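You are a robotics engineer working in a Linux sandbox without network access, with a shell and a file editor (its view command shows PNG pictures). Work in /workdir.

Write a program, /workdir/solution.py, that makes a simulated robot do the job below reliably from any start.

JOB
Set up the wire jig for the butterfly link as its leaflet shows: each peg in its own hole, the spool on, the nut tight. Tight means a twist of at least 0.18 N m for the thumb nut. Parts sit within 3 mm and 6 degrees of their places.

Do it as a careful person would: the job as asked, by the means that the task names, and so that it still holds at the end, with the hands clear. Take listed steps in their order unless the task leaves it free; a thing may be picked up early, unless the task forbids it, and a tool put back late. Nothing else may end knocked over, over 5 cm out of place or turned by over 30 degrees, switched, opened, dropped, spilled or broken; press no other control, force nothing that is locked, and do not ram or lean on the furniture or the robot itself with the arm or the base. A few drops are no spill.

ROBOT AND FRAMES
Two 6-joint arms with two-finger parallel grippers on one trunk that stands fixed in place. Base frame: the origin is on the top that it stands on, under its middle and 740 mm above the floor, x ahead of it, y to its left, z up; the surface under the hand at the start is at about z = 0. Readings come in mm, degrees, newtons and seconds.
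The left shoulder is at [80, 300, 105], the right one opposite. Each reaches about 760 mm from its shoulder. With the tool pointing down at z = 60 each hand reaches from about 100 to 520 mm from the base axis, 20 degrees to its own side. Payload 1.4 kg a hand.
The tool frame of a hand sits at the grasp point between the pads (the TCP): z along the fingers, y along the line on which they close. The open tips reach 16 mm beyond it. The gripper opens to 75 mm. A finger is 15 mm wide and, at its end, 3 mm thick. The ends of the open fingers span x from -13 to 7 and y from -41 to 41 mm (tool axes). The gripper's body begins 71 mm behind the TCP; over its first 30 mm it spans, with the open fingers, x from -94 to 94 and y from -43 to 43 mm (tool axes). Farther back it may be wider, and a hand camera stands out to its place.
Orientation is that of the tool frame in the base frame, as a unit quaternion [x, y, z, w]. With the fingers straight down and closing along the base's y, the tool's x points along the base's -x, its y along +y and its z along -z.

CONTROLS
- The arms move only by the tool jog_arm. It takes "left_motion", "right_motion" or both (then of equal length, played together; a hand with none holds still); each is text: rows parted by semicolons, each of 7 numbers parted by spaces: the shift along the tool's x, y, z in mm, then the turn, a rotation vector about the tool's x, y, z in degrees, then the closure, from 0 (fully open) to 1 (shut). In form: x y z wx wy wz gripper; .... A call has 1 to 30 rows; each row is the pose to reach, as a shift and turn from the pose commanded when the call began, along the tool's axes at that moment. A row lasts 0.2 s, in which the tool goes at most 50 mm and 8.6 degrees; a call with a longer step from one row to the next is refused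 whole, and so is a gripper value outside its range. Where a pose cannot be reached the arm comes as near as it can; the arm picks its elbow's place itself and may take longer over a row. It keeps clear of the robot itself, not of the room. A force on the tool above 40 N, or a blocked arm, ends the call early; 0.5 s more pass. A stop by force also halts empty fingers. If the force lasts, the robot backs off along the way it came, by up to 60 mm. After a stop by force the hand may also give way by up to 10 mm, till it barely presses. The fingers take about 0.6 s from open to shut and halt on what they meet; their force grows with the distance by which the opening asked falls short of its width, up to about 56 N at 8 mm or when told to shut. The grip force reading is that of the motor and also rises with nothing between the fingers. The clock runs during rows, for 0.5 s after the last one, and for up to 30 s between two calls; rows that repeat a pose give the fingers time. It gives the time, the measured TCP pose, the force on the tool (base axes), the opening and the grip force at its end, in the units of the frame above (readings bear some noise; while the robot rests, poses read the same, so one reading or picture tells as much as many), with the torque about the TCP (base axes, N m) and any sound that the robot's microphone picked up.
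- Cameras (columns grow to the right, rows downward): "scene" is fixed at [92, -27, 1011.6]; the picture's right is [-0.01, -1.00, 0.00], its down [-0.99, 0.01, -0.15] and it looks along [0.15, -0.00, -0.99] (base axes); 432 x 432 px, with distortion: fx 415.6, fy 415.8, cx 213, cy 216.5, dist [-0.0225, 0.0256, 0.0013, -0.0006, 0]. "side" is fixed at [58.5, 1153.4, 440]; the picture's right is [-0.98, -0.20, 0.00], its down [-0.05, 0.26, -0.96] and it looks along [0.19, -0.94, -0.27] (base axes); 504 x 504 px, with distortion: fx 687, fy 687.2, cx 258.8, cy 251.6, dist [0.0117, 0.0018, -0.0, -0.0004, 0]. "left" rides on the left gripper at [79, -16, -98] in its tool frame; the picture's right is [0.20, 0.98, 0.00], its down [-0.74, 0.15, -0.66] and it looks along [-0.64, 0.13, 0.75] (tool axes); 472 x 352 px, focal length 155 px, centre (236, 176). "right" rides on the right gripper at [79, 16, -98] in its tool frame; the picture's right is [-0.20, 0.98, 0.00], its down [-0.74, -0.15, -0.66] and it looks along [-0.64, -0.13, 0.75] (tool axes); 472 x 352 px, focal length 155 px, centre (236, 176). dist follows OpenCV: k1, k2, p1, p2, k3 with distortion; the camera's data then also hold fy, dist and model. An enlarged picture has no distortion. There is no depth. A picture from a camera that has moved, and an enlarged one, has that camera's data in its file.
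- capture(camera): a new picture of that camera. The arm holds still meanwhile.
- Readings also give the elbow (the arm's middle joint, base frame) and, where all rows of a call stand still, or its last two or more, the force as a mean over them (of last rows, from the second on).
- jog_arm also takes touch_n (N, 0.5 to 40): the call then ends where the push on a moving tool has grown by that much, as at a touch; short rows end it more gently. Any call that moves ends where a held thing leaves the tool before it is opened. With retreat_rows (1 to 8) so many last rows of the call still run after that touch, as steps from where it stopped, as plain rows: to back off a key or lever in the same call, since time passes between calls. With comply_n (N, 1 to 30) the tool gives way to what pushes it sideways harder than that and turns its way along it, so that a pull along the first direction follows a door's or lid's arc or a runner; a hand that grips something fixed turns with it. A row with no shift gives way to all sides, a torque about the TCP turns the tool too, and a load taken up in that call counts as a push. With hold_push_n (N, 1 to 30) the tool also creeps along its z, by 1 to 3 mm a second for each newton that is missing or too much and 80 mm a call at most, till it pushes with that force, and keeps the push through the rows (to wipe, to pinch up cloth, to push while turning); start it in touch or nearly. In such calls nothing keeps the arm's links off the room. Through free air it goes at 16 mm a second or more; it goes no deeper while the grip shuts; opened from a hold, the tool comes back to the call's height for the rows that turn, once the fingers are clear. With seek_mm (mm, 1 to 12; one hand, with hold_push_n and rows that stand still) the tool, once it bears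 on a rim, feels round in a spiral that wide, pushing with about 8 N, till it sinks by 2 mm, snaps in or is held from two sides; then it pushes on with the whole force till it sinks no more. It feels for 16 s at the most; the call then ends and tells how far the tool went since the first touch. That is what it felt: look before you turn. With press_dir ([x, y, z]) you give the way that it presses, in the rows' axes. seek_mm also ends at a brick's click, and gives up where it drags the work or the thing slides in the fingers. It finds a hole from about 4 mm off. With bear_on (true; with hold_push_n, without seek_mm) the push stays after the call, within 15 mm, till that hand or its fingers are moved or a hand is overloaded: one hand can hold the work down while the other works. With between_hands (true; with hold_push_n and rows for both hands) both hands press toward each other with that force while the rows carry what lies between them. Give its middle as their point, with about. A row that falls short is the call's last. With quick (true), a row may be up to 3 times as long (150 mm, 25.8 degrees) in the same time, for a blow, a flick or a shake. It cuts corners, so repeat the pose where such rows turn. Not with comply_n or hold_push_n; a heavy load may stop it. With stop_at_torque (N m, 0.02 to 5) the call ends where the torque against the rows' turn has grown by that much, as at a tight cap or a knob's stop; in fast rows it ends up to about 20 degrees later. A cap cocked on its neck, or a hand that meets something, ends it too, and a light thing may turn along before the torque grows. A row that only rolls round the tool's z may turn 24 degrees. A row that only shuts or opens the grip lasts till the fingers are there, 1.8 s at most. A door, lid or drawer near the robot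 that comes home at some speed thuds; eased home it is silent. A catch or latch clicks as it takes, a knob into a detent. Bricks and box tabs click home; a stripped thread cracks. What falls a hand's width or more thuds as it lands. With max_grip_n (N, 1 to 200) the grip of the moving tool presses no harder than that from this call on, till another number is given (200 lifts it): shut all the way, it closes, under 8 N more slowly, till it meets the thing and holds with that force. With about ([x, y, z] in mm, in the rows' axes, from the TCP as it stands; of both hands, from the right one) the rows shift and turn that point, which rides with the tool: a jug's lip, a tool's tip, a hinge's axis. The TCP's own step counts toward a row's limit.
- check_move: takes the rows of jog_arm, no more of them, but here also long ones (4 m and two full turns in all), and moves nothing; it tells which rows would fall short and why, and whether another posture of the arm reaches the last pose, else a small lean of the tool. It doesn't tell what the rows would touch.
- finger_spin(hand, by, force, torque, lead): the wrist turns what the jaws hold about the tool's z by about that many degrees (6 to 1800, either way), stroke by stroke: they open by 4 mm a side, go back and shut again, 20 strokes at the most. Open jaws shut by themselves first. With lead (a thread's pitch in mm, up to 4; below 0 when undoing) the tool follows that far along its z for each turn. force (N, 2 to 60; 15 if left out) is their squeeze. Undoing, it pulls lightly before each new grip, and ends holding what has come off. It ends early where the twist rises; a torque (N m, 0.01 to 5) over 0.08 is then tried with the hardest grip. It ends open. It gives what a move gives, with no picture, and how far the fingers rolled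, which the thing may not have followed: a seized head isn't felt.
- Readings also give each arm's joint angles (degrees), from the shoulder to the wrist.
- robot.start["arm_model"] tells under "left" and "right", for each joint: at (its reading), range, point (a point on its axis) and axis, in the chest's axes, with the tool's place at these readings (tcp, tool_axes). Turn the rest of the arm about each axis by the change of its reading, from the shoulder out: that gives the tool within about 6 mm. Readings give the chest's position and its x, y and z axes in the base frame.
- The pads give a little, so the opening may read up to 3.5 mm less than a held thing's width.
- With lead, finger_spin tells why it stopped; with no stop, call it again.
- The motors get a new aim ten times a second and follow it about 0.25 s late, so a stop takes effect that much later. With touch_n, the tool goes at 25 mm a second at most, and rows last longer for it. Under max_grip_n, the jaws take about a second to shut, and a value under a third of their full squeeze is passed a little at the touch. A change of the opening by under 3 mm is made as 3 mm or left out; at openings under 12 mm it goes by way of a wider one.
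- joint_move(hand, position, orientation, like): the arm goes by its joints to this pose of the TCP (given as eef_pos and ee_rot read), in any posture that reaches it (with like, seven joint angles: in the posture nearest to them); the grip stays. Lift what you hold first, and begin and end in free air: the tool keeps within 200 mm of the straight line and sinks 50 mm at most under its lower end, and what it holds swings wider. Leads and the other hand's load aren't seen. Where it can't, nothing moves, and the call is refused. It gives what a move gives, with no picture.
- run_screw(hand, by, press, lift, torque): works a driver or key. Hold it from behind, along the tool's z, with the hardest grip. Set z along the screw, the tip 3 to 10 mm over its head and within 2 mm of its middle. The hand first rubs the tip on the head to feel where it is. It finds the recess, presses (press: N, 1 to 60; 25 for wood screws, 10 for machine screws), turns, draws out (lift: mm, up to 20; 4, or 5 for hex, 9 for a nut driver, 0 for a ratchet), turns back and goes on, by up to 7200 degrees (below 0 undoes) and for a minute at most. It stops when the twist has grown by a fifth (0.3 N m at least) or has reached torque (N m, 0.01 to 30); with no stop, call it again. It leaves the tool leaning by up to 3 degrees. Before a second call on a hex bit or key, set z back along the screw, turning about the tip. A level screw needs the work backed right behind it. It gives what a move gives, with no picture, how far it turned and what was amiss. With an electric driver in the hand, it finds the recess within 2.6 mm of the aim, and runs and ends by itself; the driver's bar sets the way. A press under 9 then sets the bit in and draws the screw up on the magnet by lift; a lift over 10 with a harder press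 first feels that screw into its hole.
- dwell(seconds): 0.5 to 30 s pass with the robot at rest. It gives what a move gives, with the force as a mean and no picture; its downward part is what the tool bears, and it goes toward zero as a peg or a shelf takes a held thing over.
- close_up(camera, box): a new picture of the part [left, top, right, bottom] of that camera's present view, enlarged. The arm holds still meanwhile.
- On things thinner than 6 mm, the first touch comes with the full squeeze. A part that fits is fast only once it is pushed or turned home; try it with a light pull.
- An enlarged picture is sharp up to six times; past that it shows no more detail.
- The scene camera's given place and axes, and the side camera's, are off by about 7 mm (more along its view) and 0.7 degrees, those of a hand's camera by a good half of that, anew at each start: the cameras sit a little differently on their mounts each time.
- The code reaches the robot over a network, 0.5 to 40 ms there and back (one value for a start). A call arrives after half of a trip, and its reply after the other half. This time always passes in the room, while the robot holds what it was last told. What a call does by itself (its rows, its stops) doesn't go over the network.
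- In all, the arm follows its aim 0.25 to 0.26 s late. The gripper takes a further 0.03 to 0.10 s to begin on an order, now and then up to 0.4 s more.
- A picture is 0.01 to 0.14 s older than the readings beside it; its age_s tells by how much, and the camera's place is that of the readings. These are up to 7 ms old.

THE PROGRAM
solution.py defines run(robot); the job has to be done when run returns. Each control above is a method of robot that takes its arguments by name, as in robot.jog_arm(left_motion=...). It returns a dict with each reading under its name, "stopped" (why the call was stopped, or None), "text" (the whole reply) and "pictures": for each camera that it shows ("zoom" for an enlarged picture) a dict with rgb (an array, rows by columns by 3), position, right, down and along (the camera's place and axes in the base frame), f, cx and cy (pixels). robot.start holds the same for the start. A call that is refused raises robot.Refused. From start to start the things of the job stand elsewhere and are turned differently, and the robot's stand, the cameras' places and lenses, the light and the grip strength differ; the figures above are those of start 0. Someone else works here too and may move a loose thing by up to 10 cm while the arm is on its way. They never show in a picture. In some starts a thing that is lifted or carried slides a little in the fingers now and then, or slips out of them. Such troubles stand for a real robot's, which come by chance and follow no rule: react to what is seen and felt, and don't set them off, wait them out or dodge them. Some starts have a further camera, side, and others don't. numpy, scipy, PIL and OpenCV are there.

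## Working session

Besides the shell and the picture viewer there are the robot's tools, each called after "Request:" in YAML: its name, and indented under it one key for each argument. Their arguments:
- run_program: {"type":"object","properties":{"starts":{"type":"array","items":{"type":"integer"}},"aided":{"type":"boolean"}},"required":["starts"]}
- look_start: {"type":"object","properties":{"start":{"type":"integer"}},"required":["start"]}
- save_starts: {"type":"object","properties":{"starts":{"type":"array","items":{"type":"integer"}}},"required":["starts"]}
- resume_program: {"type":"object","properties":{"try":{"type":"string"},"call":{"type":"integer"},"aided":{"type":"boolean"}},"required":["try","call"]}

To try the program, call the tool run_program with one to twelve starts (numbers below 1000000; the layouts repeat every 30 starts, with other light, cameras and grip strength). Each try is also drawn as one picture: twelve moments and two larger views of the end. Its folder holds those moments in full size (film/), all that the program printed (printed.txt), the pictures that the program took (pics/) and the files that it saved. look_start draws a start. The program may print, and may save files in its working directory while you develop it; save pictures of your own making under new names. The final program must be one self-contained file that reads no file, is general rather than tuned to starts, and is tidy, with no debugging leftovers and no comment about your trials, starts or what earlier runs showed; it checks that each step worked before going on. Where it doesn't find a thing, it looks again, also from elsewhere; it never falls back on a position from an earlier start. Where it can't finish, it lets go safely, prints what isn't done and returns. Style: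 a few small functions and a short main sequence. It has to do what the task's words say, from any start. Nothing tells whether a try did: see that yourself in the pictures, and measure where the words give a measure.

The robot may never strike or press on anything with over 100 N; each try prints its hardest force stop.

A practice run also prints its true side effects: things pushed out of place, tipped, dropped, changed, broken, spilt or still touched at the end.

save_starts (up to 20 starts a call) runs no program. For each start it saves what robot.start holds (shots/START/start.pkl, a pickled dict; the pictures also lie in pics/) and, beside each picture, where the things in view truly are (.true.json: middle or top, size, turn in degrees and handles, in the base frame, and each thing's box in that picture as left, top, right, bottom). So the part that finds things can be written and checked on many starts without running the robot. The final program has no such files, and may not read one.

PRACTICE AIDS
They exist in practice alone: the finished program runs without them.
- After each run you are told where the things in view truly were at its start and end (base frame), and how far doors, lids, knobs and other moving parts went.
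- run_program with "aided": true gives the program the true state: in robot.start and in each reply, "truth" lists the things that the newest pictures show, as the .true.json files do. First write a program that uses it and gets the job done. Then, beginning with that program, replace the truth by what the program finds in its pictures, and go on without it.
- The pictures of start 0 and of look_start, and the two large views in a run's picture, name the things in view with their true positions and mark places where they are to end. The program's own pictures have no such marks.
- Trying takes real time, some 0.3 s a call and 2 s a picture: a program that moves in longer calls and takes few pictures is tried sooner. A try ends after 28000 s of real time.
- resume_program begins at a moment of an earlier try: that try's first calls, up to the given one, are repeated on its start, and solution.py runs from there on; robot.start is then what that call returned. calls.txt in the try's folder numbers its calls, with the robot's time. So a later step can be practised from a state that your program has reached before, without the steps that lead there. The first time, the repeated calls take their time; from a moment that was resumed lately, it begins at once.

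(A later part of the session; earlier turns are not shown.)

```bash
cd /workdir && cat src/s2b_parts.py
```

```text
# ---------------------------------------------------------------- seeing the parts

def ramp(values, zero, one):
    return np.clip((values - zero) / (one - zero), 0, 1)


def tint(rgb, kind):
    """How much each pixel has the colour of that kind of part, from 0 to 1."""
    hue, saturation, value = cv2.split(cv2.cvtColor(rgb / 255, cv2.COLOR_RGB2HSV))

    def near(middle, width, least):
        return ramp(np.abs((hue - middle + 180) % 360 - 180), width + 4, width) * ramp(saturation, least - .12, least)

    if kind == "collar":
        return ramp(saturation, .36, .26) * ramp(value, .25, .45)
    if kind == "spool":
        return np.maximum(ramp(value, .6, .45) * (1 - near(125, 55, .15)), near(24, 10, .65))
    if kind == "nut":
        return np.maximum(near(48, 14, .56), ramp(value, .95, 1) * near(52, 14, .1))
    if kind == "yellow":
        return np.maximum(near(50, 10, .52), near(42, 8, .68))
    return near(222, 18, .33) if kind == "blue" else near(358, 10, .52)


@functools.lru_cache(maxsize=None)
def own_outline(shape, polar, distance):
    """Visible edges (points, directions, weights) of a shape seen from a place in its x-z plane."""
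    eye = distance * np.array([np.sin(np.radians(polar)) + 1e-6, 0, np.cos(np.radians(polar))])
    corners = np.array(shape.profile, float)
    sides = np.roll(corners, -1, 0) - corners
    normals, edges = unit(sides[:, ::-1] * [1, -1]), []
    for i, (r, z) in enumerate(corners):
        angles = np.linspace(0, 2 * np.pi, int(2 * np.pi * r), endpoint=False)
        cos, sin = np.cos(angles), np.sin(angles)
        before, after = (out * (eye[0] * cos - r) + up * (eye[2] - z) > 0 for out, up in normals[[i - 1, i]])
        crease = .6 if normals[i - 1] @ normals[i] < .5 else shape.chamfer_contrast
        edges.append(np.c_[r * cos, r * sin, z + 0 * cos, -sin, cos, 0 * cos, (before ^ after) + crease * (before & after)])
        out, up = normals[i]
        if out > .1 and abs(r - up * (eye[2] - z) / out) < eye[0]:
            cos = (r - up * (eye[2] - z) / out) / eye[0]
            line = corners[i] + np.arange(.5, norm(sides[i]))[:, None] * unit(sides[i])
            for sin in np.sqrt(1 - cos ** 2) * np.array([-1, 1]):
                plane = np.array([[cos, sin, 0], [0, 0, 1]])
                edges.append(np.c_[line @ plane, np.tile([*unit(sides[i]) @ plane, 1], (len(line), 1))])
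    edges = np.vstack(edges)
    sight = edges[:, None, :3] + unit(eye - edges[:, :3])[:, None] * np.arange(1, 45, 1.5)[:, None]
    off_axis = np.hypot(sight[..., 0], sight[..., 1])
    outside = corners[:np.argmax(corners[:, 1]) + 1]
    blocked = (off_axis >= 1.23 * shape.bore) & (off_axis < np.interp(sight[..., 2], *outside.T[::-1], 0, 0) - .2)
    edges = edges[(edges[:, 6] > 0) & ~blocked.any(1)]
    return edges[:, :3], edges[:, 3:6], edges[:, 6]


def outline(part, view):
    """The part's visible edges: their places, pixels, normals in the picture and weights."""
    eye = apply(inv(part.pose), view.eye)
    points, directions, weights = own_outline(part.shape, round(angle_between(UP, eye)), 1.2 ** round(np.log(norm(eye)) / np.log(1.2)))
    pose = part.pose @ turn("z", np.degrees(np.arctan2(eye[1], eye[0])))
    points = apply(pose, points)
    pixels = view.pixels(points)
    along = unit(view.pixels(points + .1 * directions @ pose[:3, :3].T) - pixels)
    return points, pixels, along[:, ::-1] * [1, -1], weights


def evidence(view, kind):
    """For each pixel, the direction of its edge (as a doubled angle) and whether it has the part's colour."""
    image = cv2.GaussianBlur(np.log(view.rgb + 25), (0, 0), .7)
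    image += image - image.mean(2, keepdims=True)
    slope = cv2.Sobel(image, -1, 1, 0) + 1j * cv2.Sobel(image, -1, 0, 1)
    field = (slope ** 2).sum(2) / ((np.abs(slope) ** 2).sum(2) + .25 ** 2)
    edges = cv2.GaussianBlur(np.dstack([field.real, field.imag]), (0, 0), 1)
    return np.dstack([edges, tint(view.rgb, kind)]).astype(np.float32)


def template(part, view, reach, shown):
    """What the evidence looks like about a part that lies in the middle of the view, as far as it is shown."""
    points, pixels, normals, weights = outline(part, view)
    pixels = np.round(pixels - view.middle + reach).astype(np.int32)
    weights = weights * shown[pixels[:, 1], pixels[:, 0]]
    doubled = (normals[:, 0] + 1j * normals[:, 1]) ** 2 * weights / part.shape.girth
    image = np.zeros((2 * reach + 1, 2 * reach + 1, 3), np.float32)
    np.add.at(image, (pixels[:, 1], pixels[:, 0], slice(0, 2)), np.c_[doubled.real, doubled.imag])
    body = np.zeros(image.shape[:2], np.float32)
    pin = ((points - part.centre) @ part.axis < -part.shape.half - .1) & (part.shape.bore == 0)
    cv2.fillConvexPoly(body, cv2.convexHull(pixels[~pin]), 1)
    around = cv2.dilate(body, np.ones((5, 5))) - body
    image[..., 2] = shown * (.5 * body / body.sum() - .3 * (part.shape.bore == 0) * around / around.sum())
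    return image, .25 * weights.sum() / part.shape.girth


def match(view, kind, centre, radius, axes, scale):
    """Score the part for each axis, row and column about the centre; also gives a place's line of sight."""
    size = SHAPES[kind].size + 3
    facing, reach = view.facing(centre, radius + size, scale), int(size * scale)
    field, scores, grid = evidence(facing, kind), [], np.mgrid[-reach:reach + 1, -reach:reach + 1].T
    shown = view.shows(view.eye + norm(centre - view.eye) * facing.rays(facing.middle + grid.reshape(-1, 2)))
    for axis in axes:
        image, cost = template(Part(kind, frame_along(axis, centre)), facing, reach, shown.reshape(grid.shape[:2]) | (radius > 10))
        scores.append(cv2.matchTemplate(field, image, cv2.TM_CCORR) - cost)
    return np.array(scores), lambda row, col: facing.rays([col + reach, row + reach])


def resting(kind, axis, eye, ray, height=60.):
    """The part, slid along a line of sight till it rests on something, as near to that height as it can."""
    rim = SHAPES[kind].surface() @ frame_along(axis, eye)[:3, :3].T
    heights = np.arange(60., 0, -.5)
    centres = eye + ray * ((heights - eye[2]) / ray[2])[:, None]
    points = centres[:, None] + rim
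    gaps = np.min([points[..., 2]] + [box_distance(points, box + [[2, 2, -50], [-2, -2, 0]]) for box in (BOARD, PLATE, RACK)], axis=2)
    contacts = [np.argmax(gap < .25) for gap in gaps if gap.min() < .25]
    return Part(kind, frame_along(axis, centres[min(contacts, key=lambda i: abs(heights[i] - height) - 3 * gaps[:, i].min())]))


def edge_offsets(view, pixels, normals, reach):
    """How far along its normal the nearest clear edge lies from each pixel, and how clear it is."""
    steps = np.arange(-np.ceil(reach) - 1, np.ceil(reach) + 1.1, .5)
    lines = sample(view.smooth, pixels[:, None] + normals[:, None] * steps[:, None])
    slope = np.gradient(lines, .5, axis=1)
    strength = norm(2 * slope - slope.mean(2, keepdims=True), axis=2) / (lines.mean((1, 2))[:, None] + 25)
    strength = ndimage.gaussian_filter1d(strength, 1.2, axis=1)
    left, middle, right = strength[:, :-2], strength[:, 1:-1], strength[:, 2:]
    merit = (middle >= left) * (middle > right) * np.sqrt(middle) * np.exp(-(steps[1:-1] / reach) ** 2)
    best = np.arange(len(pixels)), merit.argmax(1)
    left, middle, right = left[best], middle[best], right[best]
    offsets = steps[1:-1][best[1]] + .25 * (right - left) / np.maximum(2 * middle - left - right, 1e-9)
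    clear = (merit[best] > 0) * middle ** 2 / (middle ** 2 + .035 ** 2)
    return offsets * (clear > 0), clear


def refine(part, view, spread):
    """Fit the part's pose to the edges in the view. The spread (mm, degrees) tells how far off it may be."""
    prior, total, part = 1 / np.square(spread), np.zeros(6), Part(part.kind, part.pose)
    for reach in (2., 1.5, 1., 1., .7, .7, .5):
        points, pixels, normals, weights = outline(part, view)
        weights, scale = weights * view.shows(points), view.f / ((part.centre - view.eye) @ view.pose[:3, 2])
        offsets, clear = edge_offsets(view, pixels, normals, max(reach * scale, 1.5))
        pull = np.stack([((view.pixels(points + .01 * way) - pixels) * normals).sum(1) for way in np.eye(3)], 1) * 100
        slope = np.c_[pull, np.radians(np.cross(points - part.centre, pull))]
        agree = clear / (1 + (offsets / max(.35 * reach * scale, .6)) ** 2) ** 2
        trust = weights ** 2 * agree / (1 + .15 * scale) ** 2
        step = np.linalg.solve(np.diag(prior) + slope.T @ (slope * trust[:, None]), slope.T @ (trust * offsets) - prior * total)
        total += step
        part.pose = screw(np.r_[part.centre + step[:3], step[3:]]) @ frame(part.pose[:3, :3])
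    part.score = (weights * (agree - .25)).sum() / part.shape.girth
    return part


def locate(guess, view, radius, axes, spread):
    """The pose near the guess, starting from one of the axes or from the guess itself, that best explains the view."""
    axes = np.array([guess.axis, *axes])
    scores, ray = match(view, guess.kind, guess.centre, radius, axes, 2.)
    merits, found = scores.max((1, 2)), []
    ranked = np.argsort(-merits)
    stem_first, tilts = axes @ (guess.centre - view.eye) > 0, np.degrees(np.arccos(axes[:, 2].clip(-1, 1)))
    at_rest = np.abs(tilts - np.c_[[0, guess.shape.propped, 90, 180]]) < .01
    tried = {0, *ranked[:5]}.union(*(ranked[group[ranked]][:2] for group in (stem_first, ~stem_first, *at_rest)))
    for i, farther in itertools.product(tried, (-1.4, 0, 1.4)):
        sight = ray(*np.unravel_index(scores[i].argmax(), scores[i].shape))
        centre = view.eye + sight * (norm(guess.centre - view.eye) + farther * spread[2])
        part = refine(Part(guess.kind, frame_along(axes[i], centre)), view, spread)
        faint_boss = .35 * (part.kind == "nut") * ramp(part.axis @ sight, 0, .5)
        likely = .15 * at_rest[:, i].any() - .01 * min(angle_between(part.axis, guess.axis), 8)
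        found.append((merits[i] + 2.5 * part.score + faint_boss + likely, part))
        part.score += merits[i]
    return max(found, key=lambda option: option[0])[1]


def all_axes(kind):
    shape = SHAPES[kind]
    propped = [(turn("z", heading) @ turn("y", shape.propped))[:3, 2] for heading in range(0, 360, 10)]
    return np.vstack([directions(15, 180), propped]) if shape.stem else directions(15, 90)


def axes_near(axis):
    return directions(7, 14) @ frame_along(axis, (0, 0, 0))[:3, :3].T


def doubt(part, view):
    """How much better the brass nut explains what was located as a yellow peg."""
    if part.kind != "yellow":
        return 0.
    rival = locate(Part("nut", part.pose), view, 10, all_axes("nut"), [4] * 6)
    return 2 * max(0, rival.score - part.score - .2)


def levelled(part, view):
    """The part fitted again as standing or lying exactly, if it nearly does."""
    axis = -part.axis if part.tilt > 90 and not part.shape.stem else part.axis
    if 6 < part.tilt % 90 < 84:
        return Part(part.kind, frame_along(axis, part.centre), part.score)
    axis = axis * ([0, 0, 1] if abs(axis[2]) > .5 else [1, 1, 0])
    return Part(part.kind, refine(Part(part.kind, frame_along(axis, part.centre)), view, [3, 3, 3, .4, .4, 5]).pose, part.score)


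def slid(part, eye, centre, weights=np.eye(3)):
    """The part moved along its line of sight to where it is nearest to the centre."""
    ray = part.centre - eye
    return Part(part.kind, shift(ray * (ray @ weights @ (centre - part.centre)) / (ray @ weights @ ray)) @ part.pose, part.score)


def grounded(part, eye):
    """The part moved along its line of sight onto what it seems to rest on, or into the hole that it stands in."""
    top = resting(part.kind, part.axis, eye, part.centre - eye, part.centre[2]).centre
    in_hole = part.tilt < 10 and not part.shape.bore and top[2] > RACK[1, 2] + part.shape.half + 6
    rest = min([top, top - in_hole * part.shape.stem * UP], key=lambda centre: abs(centre[2] - part.centre[2]))
    return slid(part, eye, rest, np.diag(UP)) if abs(rest[2] - part.centre[2]) < 14 else part
```

```bash
cd /workdir && wc -l src/* && cp -r src my/src_v14 && cat src/s2b_parts.py src/s2c_survey.py
```

```text
   93 src/s0_head.py
  133 src/s1_geom.py
  208 src/s2_view.py
  208 src/s2b_parts.py
   72 src/s2c_survey.py
  221 src/s3_arm.py
  135 src/s4_plan.py
  157 src/s5_cell.py
  350 src/s6_grasp.py
  400 src/s7_act.py
 1977 total
# ---------------------------------------------------------------- seeing the parts

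def ramp(values, zero, one):
    return np.clip((values - zero) / (one - zero), 0, 1)


def tint(rgb, kind):
    """How much each pixel has the colour of that kind of part, from 0 to 1."""
    hue, saturation, value = cv2.split(cv2.cvtColor(rgb / 255, cv2.COLOR_RGB2HSV))

    def near(middle, width, least):
        return ramp(np.abs((hue - middle + 180) % 360 - 180), width + 4, width) * ramp(saturation, least - .12, least)

    if kind == "collar":
        return ramp(saturation, .36, .26) * ramp(value, .25, .45)
    if kind == "spool":
        return np.maximum(ramp(value, .6, .45) * (1 - near(125, 55, .15)), near(24, 10, .65))
    if kind == "nut":
        return np.maximum(near(48, 14, .56), ramp(value, .95, 1) * near(52, 14, .1))
    if kind == "yellow":
        return np.maximum(near(50, 10, .52), near(42, 8, .68))
    return near(222, 18, .33) if kind == "blue" else near(358, 10, .52)


@functools.lru_cache(maxsize=None)
def own_outline(shape, polar, distance):
    """Visible edges (points, directions, weights) of a shape seen from a place in its x-z plane."""
    eye = distance * np.array([np.sin(np.radians(polar)) + 1e-6, 0, np.cos(np.radians(polar))])
    corners = np.array(shape.profile, float)
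    sides = np.roll(corners, -1, 0) - corners
    normals, edges = unit(sides[:, ::-1] * [1, -1]), []
    for i, (r, z) in enumerate(corners):
        angles = np.linspace(0, 2 * np.pi, int(2 * np.pi * r), endpoint=False)
        cos, sin = np.cos(angles), np.sin(angles)
        before, after = (out * (eye[0] * cos - r) + up * (eye[2] - z) > 0 for out, up in normals[[i - 1, i]])
        crease = .6 if normals[i - 1] @ normals[i] < .5 else shape.chamfer_contrast
        edges.append(np.c_[r * cos, r * sin, z + 0 * cos, -sin, cos, 0 * cos, (before ^ after) + crease * (before & after)])
        out, up = normals[i]
        if out > .1 and abs(r - up * (eye[2] - z) / out) < eye[0]:
            cos = (r - up * (eye[2] - z) / out) / eye[0]
            line = corners[i] + np.arange(.5, norm(sides[i]))[:, None] * unit(sides[i])
            for sin in np.sqrt(1 - cos ** 2) * np.array([-1, 1]):
                plane = np.array([[cos, sin, 0], [0, 0, 1]])
                edges.append(np.c_[line @ plane, np.tile([*unit(sides[i]) @ plane, 1], (len(line), 1))])
    edges = np.vstack(edges)
    sight = edges[:, None, :3] + unit(eye - edges[:, :3])[:, None] * np.arange(1, 45, 1.5)[:, None]
    off_axis = np.hypot(sight[..., 0], sight[..., 1])
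    outside = corners[:np.argmax(corners[:, 1]) + 1]
    blocked = (off_axis >= 1.23 * shape.bore) & (off_axis < np.interp(sight[..., 2], *outside.T[::-1], 0, 0) - .2)
    edges = edges[(edges[:, 6] > 0) & ~blocked.any(1)]
    return edges[:, :3], edges[:, 3:6], edges[:, 6]


def outline(part, view):
    """The part's visible edges: their places, pixels, normals in the picture and weights."""
    eye = apply(inv(part.pose), view.eye)
    points, directions, weights = own_outline(part.shape, round(angle_between(UP, eye)), 1.2 ** round(np.log(norm(eye)) / np.log(1.2)))
    pose = part.pose @ turn("z", np.degrees(np.arctan2(eye[1], eye[0])))
    points = apply(pose, points)
    pixels = view.pixels(points)
    along = unit(view.pixels(points + .1 * directions @ pose[:3, :3].T) - pixels)
    return points, pixels, along[:, ::-1] * [1, -1], weights


def evidence(view, kind):
    """For each pixel, the direction of its edge (as a doubled angle) and whether it has the part's colour."""
    image = cv2.GaussianBlur(np.log(view.rgb + 25), (0, 0), .7)
    image += image - image.mean(2, keepdims=True)
    slope = cv2.Sobel(image, -1, 1, 0) + 1j * cv2.Sobel(image, -1, 0, 1)
    field = (slope ** 2).sum(2) / ((np.abs(slope) ** 2).sum(2) + .25 ** 2)
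    edges = cv2.GaussianBlur(np.dstack([field.real, field.imag]), (0, 0), 1)
    return np.dstack([edges, tint(view.rgb, kind)]).astype(np.float32)


def template(part, view, reach, shown):
    """What the evidence looks like about a part that lies in the middle of the view, as far as it is shown."""
    points, pixels, normals, weights = outline(part, view)
    pixels = np.round(pixels - view.middle + reach).astype(np.int32)
    weights = weights * shown[pixels[:, 1], pixels[:, 0]]
    doubled = (normals[:, 0] + 1j * normals[:, 1]) ** 2 * weights / part.shape.girth
    image = np.zeros((2 * reach + 1, 2 * reach + 1, 3), np.float32)
    np.add.at(image, (pixels[:, 1], pixels[:, 0], slice(0, 2)), np.c_[doubled.real, doubled.imag])
    body = np.zeros(image.shape[:2], np.float32)
    pin = ((points - part.centre) @ part.axis < -part.shape.half - .1) & (part.shape.bore == 0)
    cv2.fillConvexPoly(body, cv2.convexHull(pixels[~pin]), 1)
    around = cv2.dilate(body, np.ones((5, 5))) - body
    image[..., 2] = shown * (.5 * body / body.sum() - .3 * (part.shape.bore == 0) * around / around.sum())
    return image, .25 * weights.sum() / part.shape.girth


def match(view, kind, centre, radius, axes, scale):
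    """Score the part for each axis, row and column about the centre; also gives a place's line of sight."""
    size = SHAPES[kind].size + 3
    facing, reach = view.facing(centre, radius + size, scale), int(size * scale)
    field, scores, grid = evidence(facing, kind), [], np.mgrid[-reach:reach + 1, -reach:reach + 1].T
    shown = view.shows(view.eye + norm(centre - view.eye) * facing.rays(facing.middle + grid.reshape(-1, 2)))
    for axis in axes:
        image, cost = template(Part(kind, frame_along(axis, centre)), facing, reach, shown.reshape(grid.shape[:2]) | (radius > 10))
        scores.append(cv2.matchTemplate(field, image, cv2.TM_CCORR) - cost)
    return np.array(scores), lambda row, col: facing.rays([col + reach, row + reach])


def resting(kind, axis, eye, ray, height=60.):
    """The part, slid along a line of sight till it rests on something, as near to that height as it can."""
    rim = SHAPES[kind].surface() @ frame_along(axis, eye)[:3, :3].T
    heights = np.arange(60., 0, -.5)
    centres = eye + ray * ((heights - eye[2]) / ray[2])[:, None]
    points = centres[:, None] + rim
    gaps = np.min([points[..., 2]] + [box_distance(points, box + [[2, 2, -50], [-2, -2, 0]]) for box in (BOARD, PLATE, RACK)], axis=2)
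    contacts = [np.argmax(gap < .25) for gap in gaps if gap.min() < .25]
    return Part(kind, frame_along(axis, centres[min(contacts, key=lambda i: abs(heights[i] - height) - 3 * gaps[:, i].min())]))


def edge_offsets(view, pixels, normals, reach):
    """How far along its normal the nearest clear edge lies from each pixel, and how clear it is."""
    steps = np.arange(-np.ceil(reach) - 1, np.ceil(reach) + 1.1, .5)
    lines = sample(view.smooth, pixels[:, None] + normals[:, None] * steps[:, None])
    slope = np.gradient(lines, .5, axis=1)
    strength = norm(2 * slope - slope.mean(2, keepdims=True), axis=2) / (lines.mean((1, 2))[:, None] + 25)
    strength = ndimage.gaussian_filter1d(strength, 1.2, axis=1)
    left, middle, right = strength[:, :-2], strength[:, 1:-1], strength[:, 2:]
    merit = (middle >= left) * (middle > right) * np.sqrt(middle) * np.exp(-(steps[1:-1] / reach) ** 2)
    best = np.arange(len(pixels)), merit.argmax(1)
    left, middle, right = left[best], middle[best], right[best]
    offsets = steps[1:-1][best[1]] + .25 * (right - left) / np.maximum(2 * middle - left - right, 1e-9)
    clear = (merit[best] > 0) * middle ** 2 / (middle ** 2 + .035 ** 2)
    return offsets * (clear > 0), clear


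def refine(part, view, spread):
    """Fit the part's pose to the edges in the view. The spread (mm, degrees) tells how far off it may be."""
    prior, total, part = 1 / np.square(spread), np.zeros(6), Part(part.kind, part.pose)
    for reach in (2., 1.5, 1., 1., .7, .7, .5):
        points, pixels, normals, weights = outline(part, view)
        weights, scale = weights * view.shows(points), view.f / ((part.centre - view.eye) @ view.pose[:3, 2])
        offsets, clear = edge_offsets(view, pixels, normals, max(reach * scale, 1.5))
        pull = np.stack([((view.pixels(points + .01 * way) - pixels) * normals).sum(1) for way in np.eye(3)], 1) * 100
        slope = np.c_[pull, np.radians(np.cross(points - part.centre, pull))]
        agree = clear / (1 + (offsets / max(.35 * reach * scale, .6)) ** 2) ** 2
        trust = weights ** 2 * agree / (1 + .15 * scale) ** 2
        step = np.linalg.solve(np.diag(prior) + slope.T @ (slope * trust[:, None]), slope.T @ (trust * offsets) - prior * total)
        total += step
        part.pose = screw(np.r_[part.centre + step[:3], step[3:]]) @ frame(part.pose[:3, :3])
    part.score = (weights * (agree - .25)).sum() / part.shape.girth
    return part


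def locate(guess, view, radius, axes, spread):
    """The pose near the guess, starting from one of the axes or from the guess itself, that best explains the view."""
    axes = np.array([guess.axis, *axes])
    scores, ray = match(view, guess.kind, guess.centre, radius, axes, 2.)
    merits, found = scores.max((1, 2)), []
    ranked = np.argsort(-merits)
    stem_first, tilts = axes @ (guess.centre - view.eye) > 0, np.degrees(np.arccos(axes[:, 2].clip(-1, 1)))
    at_rest = np.abs(tilts - np.c_[[0, guess.shape.propped, 90, 180]]) < .01
    tried = {0, *ranked[:5]}.union(*(ranked[group[ranked]][:2] for group in (stem_first, ~stem_first, *at_rest)))
    for i, farther in itertools.product(tried, (-1.4, 0, 1.4)):
        sight = ray(*np.unravel_index(scores[i].argmax(), scores[i].shape))
        centre = view.eye + sight * (norm(guess.centre - view.eye) + farther * spread[2])
        part = refine(Part(guess.kind, frame_along(axes[i], centre)), view, spread)
        faint_boss = .35 * (part.kind == "nut") * ramp(part.axis @ sight, 0, .5)
        likely = .15 * at_rest[:, i].any() - .01 * min(angle_between(part.axis, guess.axis), 8)
        found.append((merits[i] + 2.5 * part.score + faint_boss + likely, part))
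        part.score += merits[i]
    return max(found, key=lambda option: option[0])[1]


def all_axes(kind):
    shape = SHAPES[kind]
    propped = [(turn("z", heading) @ turn("y", shape.propped))[:3, 2] for heading in range(0, 360, 10)]
    return np.vstack([directions(15, 180), propped]) if shape.stem else directions(15, 90)


def axes_near(axis):
    return directions(7, 14) @ frame_along(axis, (0, 0, 0))[:3, :3].T


def doubt(part, view):
    """How much better the brass nut explains what was located as a yellow peg."""
    if part.kind != "yellow":
        return 0.
    rival = locate(Part("nut", part.pose), view, 10, all_axes("nut"), [4] * 6)
    return 2 * max(0, rival.score - part.score - .2)


def levelled(part, view):
    """The part fitted again as standing or lying exactly, if it nearly does."""
    axis = -part.axis if part.tilt > 90 and not part.shape.stem else part.axis
    if 6 < part.tilt % 90 < 84:
        return Part(part.kind, frame_along(axis, part.centre), part.score)
    axis = axis * ([0, 0, 1] if abs(axis[2]) > .5 else [1, 1, 0])
    return Part(part.kind, refine(Part(part.kind, frame_along(axis, part.centre)), view, [3, 3, 3, .4, .4, 5]).pose, part.score)


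def slid(part, eye, centre, weights=np.eye(3)):
    """The part moved along its line of sight to where it is nearest to the centre."""
    ray = part.centre - eye
    return Part(part.kind, shift(ray * (ray @ weights @ (centre - part.centre)) / (ray @ weights @ ray)) @ part.pose, part.score)


def grounded(part, eye):
    """The part moved along its line of sight onto what it seems to rest on, or into the hole that it stands in."""
    top = resting(part.kind, part.axis, eye, part.centre - eye, part.centre[2]).centre
    in_hole = part.tilt < 10 and not part.shape.bore and top[2] > RACK[1, 2] + part.shape.half + 6
    rest = min([top, top - in_hole * part.shape.stem * UP], key=lambda centre: abs(centre[2] - part.centre[2]))
    return slid(part, eye, rest, np.diag(UP)) if abs(rest[2] - part.centre[2]) < 14 else part


def distinct(scores, scale):
    """The scores, capped by how much they fall off 5 mm away; along a mere straight edge they do not."""
    ring = np.abs(np.hypot(*np.mgrid[-6 * scale:6 * scale + 1, -6 * scale:6 * scale + 1]) - 5 * scale) < .7
    return np.minimum(scores, 2.5 * (scores - [cv2.dilate(layer, ring.astype(np.uint8)) for layer in scores]))


def may_be_loose(cell, centre, eye):
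    """Whether something seen there is within reach, and neither a known part nor the furniture."""
    sight = centre + unit(eye - centre) * np.arange(-30, 100, 3)[:, None]
    known = any(part.distance(sight).min() < 2 for part in cell.parts)
    in_reach = min(norm(centre - arm.foot) for arm in cell.arms) < 620
    return in_reach and not known and room_distance(cell, sight[sight[:, 2] >= centre[2]]).min() > -6


def likely_places(cell, kind, tiles):
    """The places in the tiles (view, centre, radius) that look most like that kind of part."""
    axes, found, places = directions(22.5 if kind in ("collar", "nut") else 30, 90), [], []
    for view, centre, radius in tiles:
        scores, ray = match(view, kind, centre, radius, axes, 1)
        scores = distinct(scores, 1)
        best = scores.max(0)
        peaks = np.argwhere((best == ndimage.maximum_filter(best, 15)) & (best > .4))
        found += [(best[row, col], axes[scores[:, row, col].argmax()], view.eye, ray(row, col)) for row, col in peaks]
    for _, axis, eye, ray in sorted(found, key=lambda peak: -peak[0]):
        centre = resting(kind, axis, eye, ray).centre
        if may_be_loose(cell, centre, eye) and all(norm((centre - other)[:2]) > 13 for other in places):
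            places.append(centre)
            yield centre


def seen_from_afar(kind, view, centre):
    axes = all_axes(kind)
    scores, ray = match(view, kind, centre, 10, axes, 2)
    scores[0] += .1
    middle = np.s_[:, 9:-9, 9:-9]
    i, row, col = np.unravel_index(scores[middle].argmax(), scores[middle].shape)
    seen = locate(resting(kind, axes[i], view.eye, ray(row + 9, col + 9)), view, 6, axes, [3, 3, 3, 4, 4, 4])
    upright = seen.tilt < (13 if seen.shape.bore else 22)
    part = resting(kind, UP if upright else levelled(seen, view).axis, view.eye, seen.centre - view.eye)
    by_colour = 0 if part.shape.bore else seen.score - .4
    part.score = max(distinct(scores[i:i + 1], 2)[middle][0, row, col], by_colour) - doubt(seen, view)
    return part


def lacking(cell, kind):
    """How many parts of that kind have not been found."""
    return sum(seat.kind == kind for seat in SEATS) - sum(part.kind == kind for part in cell.parts)


def accept(cell, found, least=.62):
    """Add the best of the found parts to the known ones, as far as such parts are lacking."""
    for part in sorted(found, key=lambda part: -part.score):
        if part.score > least and lacking(cell, part.kind) > 0 and all(other.distance(part.centre) > 2 for other in cell.parts):
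            cell.parts.append(part)


def survey(cell, arm, centres, radius):
    """Accept the parts that are plain to see about the centres; gives the doubtful ones too. Failed tries raise doubt."""
    tiles, found = [(look(cell, arm, centre, radius + 22), centre, radius) for centre in centres], []
    for kind in ("blue", "red", "spool", "yellow", "nut", "collar"):
        if lacking(cell, kind) > 0:
            places = itertools.islice(likely_places(cell, kind, tiles), lacking(cell, kind) + 3)
            seen = [seen_from_afar(kind, look(cell, arm, place, 44), place) for place in places]
            note('survey', kind, [(p.centre.round(0).tolist(), round(p.tilt), round(float(p.score), 2)) for p in seen])  #dbg
            for part in seen:
                failures = sum(norm(pose[:3, 3] - part.centre) < 30 for pose in cell.failures)
                part.score -= .08 * (min(failures, 2) if arm else failures)
            accept(cell, seen, .9)
            found += seen
    return found
```

```bash
cd /workdir && cat src/s7_act.py | head -330
```

```text
# ---------------------------------------------------------------- handling the parts

def sight_part(arm, part, radius, axes):
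    """The part as the hand's camera shows it near where it is expected. Its size there corrects the hand's pose."""
    view, known = look(arm.cell, arm, part.centre, part.shape.size + radius + 3), radius < 8
    seen = locate(part, view, radius, axes, [min(radius, 12) / 2] * 3 + [6] * 3)
    seen = levelled(locate(seen, view, 3, axes_near(seen.axis), [3, 3, 3, 5, 5, 5]), view)
    placed = slid(seen, view.eye, part.centre) if known or arm.cell.other(arm).held else grounded(seen, view.eye)
    note('sight', part.kind, placed.centre, 'raw', seen.centre[2], 'moved', placed.centre - part.centre, 'tilt', seen.tilt, 'turned', angle_between(seen.axis, part.axis), 'score', seen.score); shot(view, seen)  #dbg
    may_be_edge = part.kind == "collar" and abs(seen.axis @ part.axis) < .85
    if seen.score < (.6 if known and norm(placed.centre - part.centre) < 2.5 else .85 + .4 * may_be_edge + doubt(seen, view)):
        raise Trouble(f"the {part.name} is not where it was")
    arm.local = shift((.45 if known else .85) * (placed.centre - seen.centre)) @ arm.local
    return placed


def anchor(arm, seen, part):
    """Put a small sideways shift down to the hand, not to the part: the scene camera knows places better."""
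    folded = norm((part.centre - arm.foot)[:2]) < 140
    if seen.apart(part) < (26 if folded else 14):
        drift = shift((part.centre - seen.centre) * [1, 1, 0])
        arm.local, seen.pose = drift @ arm.local, drift @ seen.pose


def sight_held(arm, lifted=True):
    """Check that the part is in the fingers and see how it sits. Once lifted, it has most likely slid down."""
    held, down = arm.held, -arm.pose[2, :3]
    if not -5 < arm.opening - width(held) < 2:
        raise Trouble(f"the {held.name} is not in the fingers")
    view = look_at_hand(arm, held.centre, held.shape.size + 10)
    squared = unit(held.axis * ([0, 1, 0] if by_faces(held) else [1, 0, 1]))
    axes = np.array([turn("y", angle)[:3, :3] @ squared for angle in range(-30, 31, 6)])
    seen = locate(held, view, 8, axes, [2, 2, 2, 3, 5, 3])
    likely = slid(seen, view.eye, held.centre, np.eye(3) + np.outer(down, down) * (-.9 if lifted else 9)).centre
    raw = seen.centre.copy()  #dbg
    seen.pose[:3, 3] += np.clip(.8 - .15 * norm(likely - held.centre), 0, 1) * (likely - seen.centre)
    note('held', seen.centre, 'raw', raw, 'moved', seen.centre - held.centre, 'axis', seen.axis, 'turned', angle_between(seen.axis, held.axis), 'score', seen.score, 'open', arm.opening); shot(view, seen)  #dbg
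    if seen.score < .5:
        raise Trouble(f"the {held.name} sits badly in the fingers")
    arm.held = seen


def sight_jig(arm):
    """Correct the hand's pose by the holes that its camera shows."""
    view = look(arm.cell, arm, HOLES.mean(0), 62)
    before = view.pose
    holes = register(view, 14, (3, .7), arm.cell.parts)
    if len(holes) == 0:
        raise Trouble("the jig's holes are not to be seen")
    was = arm.pose  #dbg
    arm.local = view.pose @ inv(before) @ arm.local
    note('jig', len(holes), unscrew(inv(was) @ arm.pose))  #dbg


def approach(stance, opening=None):
    """Take the other arm out of the way and go to where the stance begins."""
    arm = stance.arm
    arm.cell.attempt = stance.pose
    park(arm.cell.other(arm))
    if opening:
        arm.grip(opening)
    travel(arm, stance.ready)


def close_on(stance, part):
    """Bring the fingers round the part, led by the camera and in more stages where it is tight, and shut them."""
    arm, beside_body = stance.arm, by_stem(stance.hold) and abs(part.axis @ stance.way) < .7
    stages = [1, .6, .3, 0] if stance.cost > 4 else [1, 0]
    stops = [stage * (part.shape.half + 12) * stance.way - 4 * beside_body * part.axis for stage in stages]
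    arm.grip(stance.opening)
    for stop in stops + [0 * UP] * int(beside_body):
        arm.settle(shift(stop) @ aligned(stance.pose, stance.hold.pose, part.pose), within=1.5)
        part = sight_part(arm, part, 6, axes_near(part.axis))
        arm.settle(shift(stop) @ aligned(stance.pose, stance.hold.pose, part.pose), within=1)
    arm.held = Part(part.kind, inv(arm.pose) @ part.pose)
    note('closing', arm.held.centre - stance.hold.centre, arm.held.axis)  #dbg
    arm.held.pose[1, 3] = stance.hold.centre[1]
    arm.grip(0, max_grip_n=40)
    sight_held(arm, lifted=False)


def lift(arm, seat):
    """Raise the held part clear of what it stood on or in."""
    on_seat = arm.load.apart(seat) < 12
    arm.nudge(max(30, on_seat * (entry_height(seat) + 12 + seat.centre[2] - arm.load.centre[2])) * UP)


def shove(part, stance, push):
    """Push the part along the ground with shut fingers."""
    arm = stance.arm
    approach(stance, 1)
    anchor(arm, sight_part(arm, part, 25, axes_near(part.axis)), part)
    for offset in (20 * stance.way, *np.linspace(0 * push, push + 6 * unit(push), 5)):
        arm.settle(shift(offset - 2 * UP) @ stance.pose, within=1.5)
        note('  push', arm.pose[:3, 3] - stance.pose[:3, 3], arm.force)  #dbg
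    arm.nudge(40 * stance.way)


def pick(cell, parts, seat):
    """Take up the part that is easiest to bring to the seat; gives the arm that holds it."""
    for tolerance in (5, 7, 9, 11):
        part, stance = plan_grasp(cell, parts, seat)
        if stance.cost > 14 and (push := plan_push(cell, part, seat, min(stance.cost - 4, 30))):
            cell.failures.append(part.pose)
            shove(part, *push)
            raise Trouble(f"the {part.name} had to be pushed out of a tight place")
        if stance.arm is None:
            cell.attempt = part.pose
            raise Trouble(f"no way to take the {part.name}")
        approach(stance, stance.opening + 12)
        room = min([40] + [part.apart(other) for other in cell.parts if other.kind == part.kind and other is not part])
        seen = sight_part(stance.arm, part, max(room / 2, 9), all_axes(part.kind))
        anchor(stance.arm, seen, part)
        as_planned = angle_between(seen.axis, part.axis) < 10 and norm(seen.centre - part.centre) < tolerance + 5 * (stance.cost < 2)
        part.pose = seen.pose
        note('leeway', leeway(stance.arm, stance.pose, stance.ready, stance.opening))  #dbg
        if as_planned and leeway(stance.arm, stance.pose, stance.ready, stance.opening) > 8 - tolerance:
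            close_on(stance, seen)
            cell.parts.remove(part)
            lift(stance.arm, seat)
            return stance.arm
    raise Trouble(f"it is not clear how the {seat.name} lies")


def let_go(arm, opening, away):
    arm.held = None
    arm.grip(opening)
    arm.nudge(away)


def lower(arm, goal, steer=False, stride=2.5):
    """Lower the held part's nose to the goal step by step. Gives False, easing off, if something bears it first."""
    free, lag = arm.force[2], 0.
    while (miss := goal - arm.load.nose)[2] < -1:
        step = np.r_[.6 * steer * miss[:2], np.clip(miss[2], -stride, -1.5)]
        arm.nudge(step)
        lag = max(0., lag + miss[2] - step[2] - (goal - arm.load.nose)[2])
        note('  down', arm.load.nose - goal, 'lag', lag, arm.force)  #dbg
        if lag > 1 and lag + arm.force[2] - free > 10:
            arm.nudge(.7 * lag * UP)
            return False
    return True


def lay_down(arm):
    put, rest, stance = plan_rest(arm)
    note('lay', put.centre, put.axis, stance.cost)  #dbg
    approach(stance)
    arm.settle(shift(12 * UP) @ stance.pose, within=2)
    lower(arm, put.nose - 8 * UP)
    note('laid', arm.load.centre - put.centre)  #dbg
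    let_go(arm, arm.opening + 12, 35 * stance.way)
    arm.cell.parts.append(rest)


def hand_over(giver, seat):
    """Pass a part that is held by its stem to the other hand, which takes it by its body."""
    sight_held(giver)
    stance, joints = plan_meeting(giver, seat)
    taker = stance.arm
    travel(giver, joints)
    sight_held(giver)
    taker.grip(stance.opening + 20)
    travel(taker, stance.ready)
    close_on(stance, sight_part(taker, giver.load, 20, axes_near(giver.load.axis)))
    let_go(giver, giver.opening + 14, -45 * giver.pose[:3, 2])
    park(giver)
    return taker


# ---------------------------------------------------------------- fitting the parts

def allowed_gap(seat):
    """How high above its seat a part may stay when it is put on; the nut stays on the thread."""
    return {"nut": 11., "spool": 3.}.get(seat.kind, 2.)


def held_gap(arm, seat):
    """How high the hand's camera shows the held part above its seat."""
    sight_jig(arm)
    sight_held(arm)
    note('gap', arm.load.nose - seat.nose, arm.force)  #dbg
    return (arm.load.nose - seat.nose)[2]


def put_on(arm, seat):
    """Lead the held part by sight into its hole or over the stud, and down till something bears it."""
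    mouth = seat.nose + entry_height(seat) * UP
    for height in (4, -4):
        sight_jig(arm)
        if not lower(arm, mouth + height * UP, steer=True):
            return
    if lower(arm, seat.nose + (allowed_gap(seat) + 2) * UP, stride=6):
        lower(arm, seat.nose - 8 * UP)


def insert(arm, seat):
    """Bring the held part down on its seat and let go of it. Gives False if it is not held well enough for that."""
    for attempt in range(4):
        stance = seat_stance(arm, seat, arm.held)
        if stance.cost > 25 or arm.held.tilt < (165 if seat.kind == "nut" else 137):
            return False
        approach(stance)
        sight_held(arm)
        if angle_between(arm.held.axis, stance.hold.axis) > 4 or norm(arm.held.centre - stance.hold.centre) > 5:
            continue
        arm.settle(shift((entry_height(seat) + 11) * UP) @ aligned(stance.pose, arm.held.pose, seat.pose), within=1.5)
        put_on(arm, seat)
        gap = held_gap(arm, seat)
        if gap > allowed_gap(seat) + 2:
            note('BLOCKED', arm.load.nose - seat.nose - entry_height(seat) * UP)  #dbg
            arm.jog([np.zeros(6)] * 3, hold_push_n=12 + 4 * attempt, seek_mm=7, press_dir=(-arm.pose[2, :3]).round(3).tolist())
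            note('seek', arm.load.nose - seat.nose - entry_height(seat) * UP, arm.force)  #dbg
            gap = held_gap(arm, seat)
        if gap < allowed_gap(seat) + 2:
            let_go(arm, stance.opening, 30 * stance.way)
            return True
        if abs(gap - entry_height(seat)) < 5:
            on_rim = slid(arm.load, apply(arm.pose, arm.lens[:3, 3]), seat.centre + entry_height(seat) * UP, np.diag(UP))
            arm.held.pose = inv(arm.pose) @ on_rim.pose
        lift(arm, seat)
    raise Trouble(f"the {seat.name} does not go on")


def seat_gap(arm, seat):
    """How high the hand's camera shows the part above its seat; endless if it is not there."""
    sight_jig(arm)
    guess = Part(seat.kind, shift(allowed_gap(seat) / 3 * UP) @ seat.pose)
    view = look(arm.cell, arm, guess.centre, seat.shape.size + 14)
    seen = slid(locate(guess, view, 10, axes_near(UP), [3] * 6), view.eye, seat.centre, np.diag([1, 1, 0]))
    note('SEATED', seat.kind, seen.centre - seat.centre, seen.tilt, seen.score); shot(view, seen)  #dbg
    gap = (seen.centre - seat.centre)[2]
    return gap if seen.score > .85 and seen.tilt < 5 and seen.apart(seat) < 2 and gap > -4 else np.inf


def hover(cell, seat):
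    """Bring an empty hand over the seat; gives its stance there."""
    parts, cell.parts = cell.parts, [part for part in cell.parts if part.fitted or part.apart(seat) > 40]
    stance = cheapest(seat_stance(arm, seat, best_hold(arm, seat)[1]) for arm in cell.arms)
    cell.parts = parts
    if stance.arm is None:
        raise Trouble(f"the {seat.name}'s place is out of reach")
    approach(stance, stance.opening)
    return stance


def stroke_span(stance, seat):
    """From and to which turn, from the stance, the hand can go round the nut."""
    arm, span = stance.arm, []
    hand = hand_spheres(stance.opening, arm.side)
    for sign in (-1, 1):
        angle, joints = 0, stance.ready
        while abs(angle) < 150:
            joints = arm.solve(turned(stance.pose, seat.centre, angle + 10 * sign), joints, margin=6.)
            if joints is None or clearance(arm, joints, hand[hand[:, 2] < -20]) < 12:
                break
            angle += 10 * sign
        span.append(angle)
    first = max(span[0], min(-85, span[1] - 170))
    return first, min(span[1], first + 170)


def run_down(stance, seat, gap):
    """Spin the nut lightly, stroke by stroke, till it resists; gives the twist that the free strokes took."""
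    arm, (first, last), drags = stance.arm, stroke_span(stance, seat), []
    start = turned(stance.pose, seat.centre, first)
    arm.grip(stance.opening)
    arm.move(shift(25 * UP) @ start)
    arm.settle(start, within=1.5)
    nut = Part("nut", shift(gap * UP) @ seat.pose)
    view = look(arm.cell, arm, nut.centre, nut.shape.size + 10)
    nut = slid(locate(nut, view, 5, [UP], [3] * 6), view.eye, nut.centre, np.diag(UP))
    note('nut', first, last, nut.centre - seat.centre, nut.score); shot(view, nut)  #dbg
    start = shift((nut.centre - seat.centre) * [1, 1, 0]) @ start
    for _ in range(int((gap + 3) / PITCH * 360 / max(last - first, 30))):
        arm.move(start)
        arm.grip(0, max_grip_n=15)
        if abs(arm.opening - width(stance.hold)) > 5:
            raise Trouble("the nut is not between the fingers")
        resists = arm.roll(nut.centre, last - first, stop_at_torque=.15)
        note('  stroke', arm.pose[:3, 3] - seat.centre, arm.force, arm.twist, arm.opening, resists)  #dbg
        drags += [] if resists else [arm.twist]
        arm.grip(stance.opening)
        if resists:
            break
        arm.roll(nut.centre, first - last)
    return drags


def tighten(cell, seat):
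    """Run the nut down to the collar and twist it until it is tight."""
    stance, drags = hover(cell, seat), []
    arm, gap = stance.arm, seat_gap(stance.arm, seat)
    for _ in range(4):
        if gap > allowed_gap(seat):
            raise Trouble("the nut is not on the stud")
        drags += run_down(stance, seat, gap)
        arm.nudge(25 * UP)
        arm.move(shift(25 * UP) @ stance.pose)
        gap = seat_gap(arm, seat)
        if gap < 2:
            arm.settle(stance.pose, within=1)
            arm.grip(0, max_grip_n=200)
            twists, wanted = [0], NUT_TWIST + np.clip(np.median(drags or [.1]), 0, .25)
            while min(twists[-2:]) < wanted and twists[-1] < wanted + .2 and len(twists) < 35:
                arm.roll(seat.centre, 1.5)
                twists.append(arm.twist)
            note('TWISTS', wanted, twists)  #dbg
            let_go(arm, stance.opening, 30 * UP)
            if twists[-1] >= wanted:
                return
    raise Trouble("the nut does not come tight")


def fit(cell, seat):
    """Bring a part to the seat. Gives False if it has only been laid down to be taken anew."""
    if not cell.loose(seat.kind):
        search(cell, seat)
    parts = cell.loose(seat.kind)
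    arm = pick(cell, [part for part in parts if box_distance(part.centre * [1, 1, 0], PLATE) <= 0] or parts, seat)
    if by_stem(arm.held):
        arm = hand_over(arm, seat)
    if not insert(arm, seat):
        lay_down(arm)
        return False
    if seat_gap(arm, seat) > allowed_gap(seat):
        raise Trouble(f"the {seat.name} is not in its place")
    return True
```

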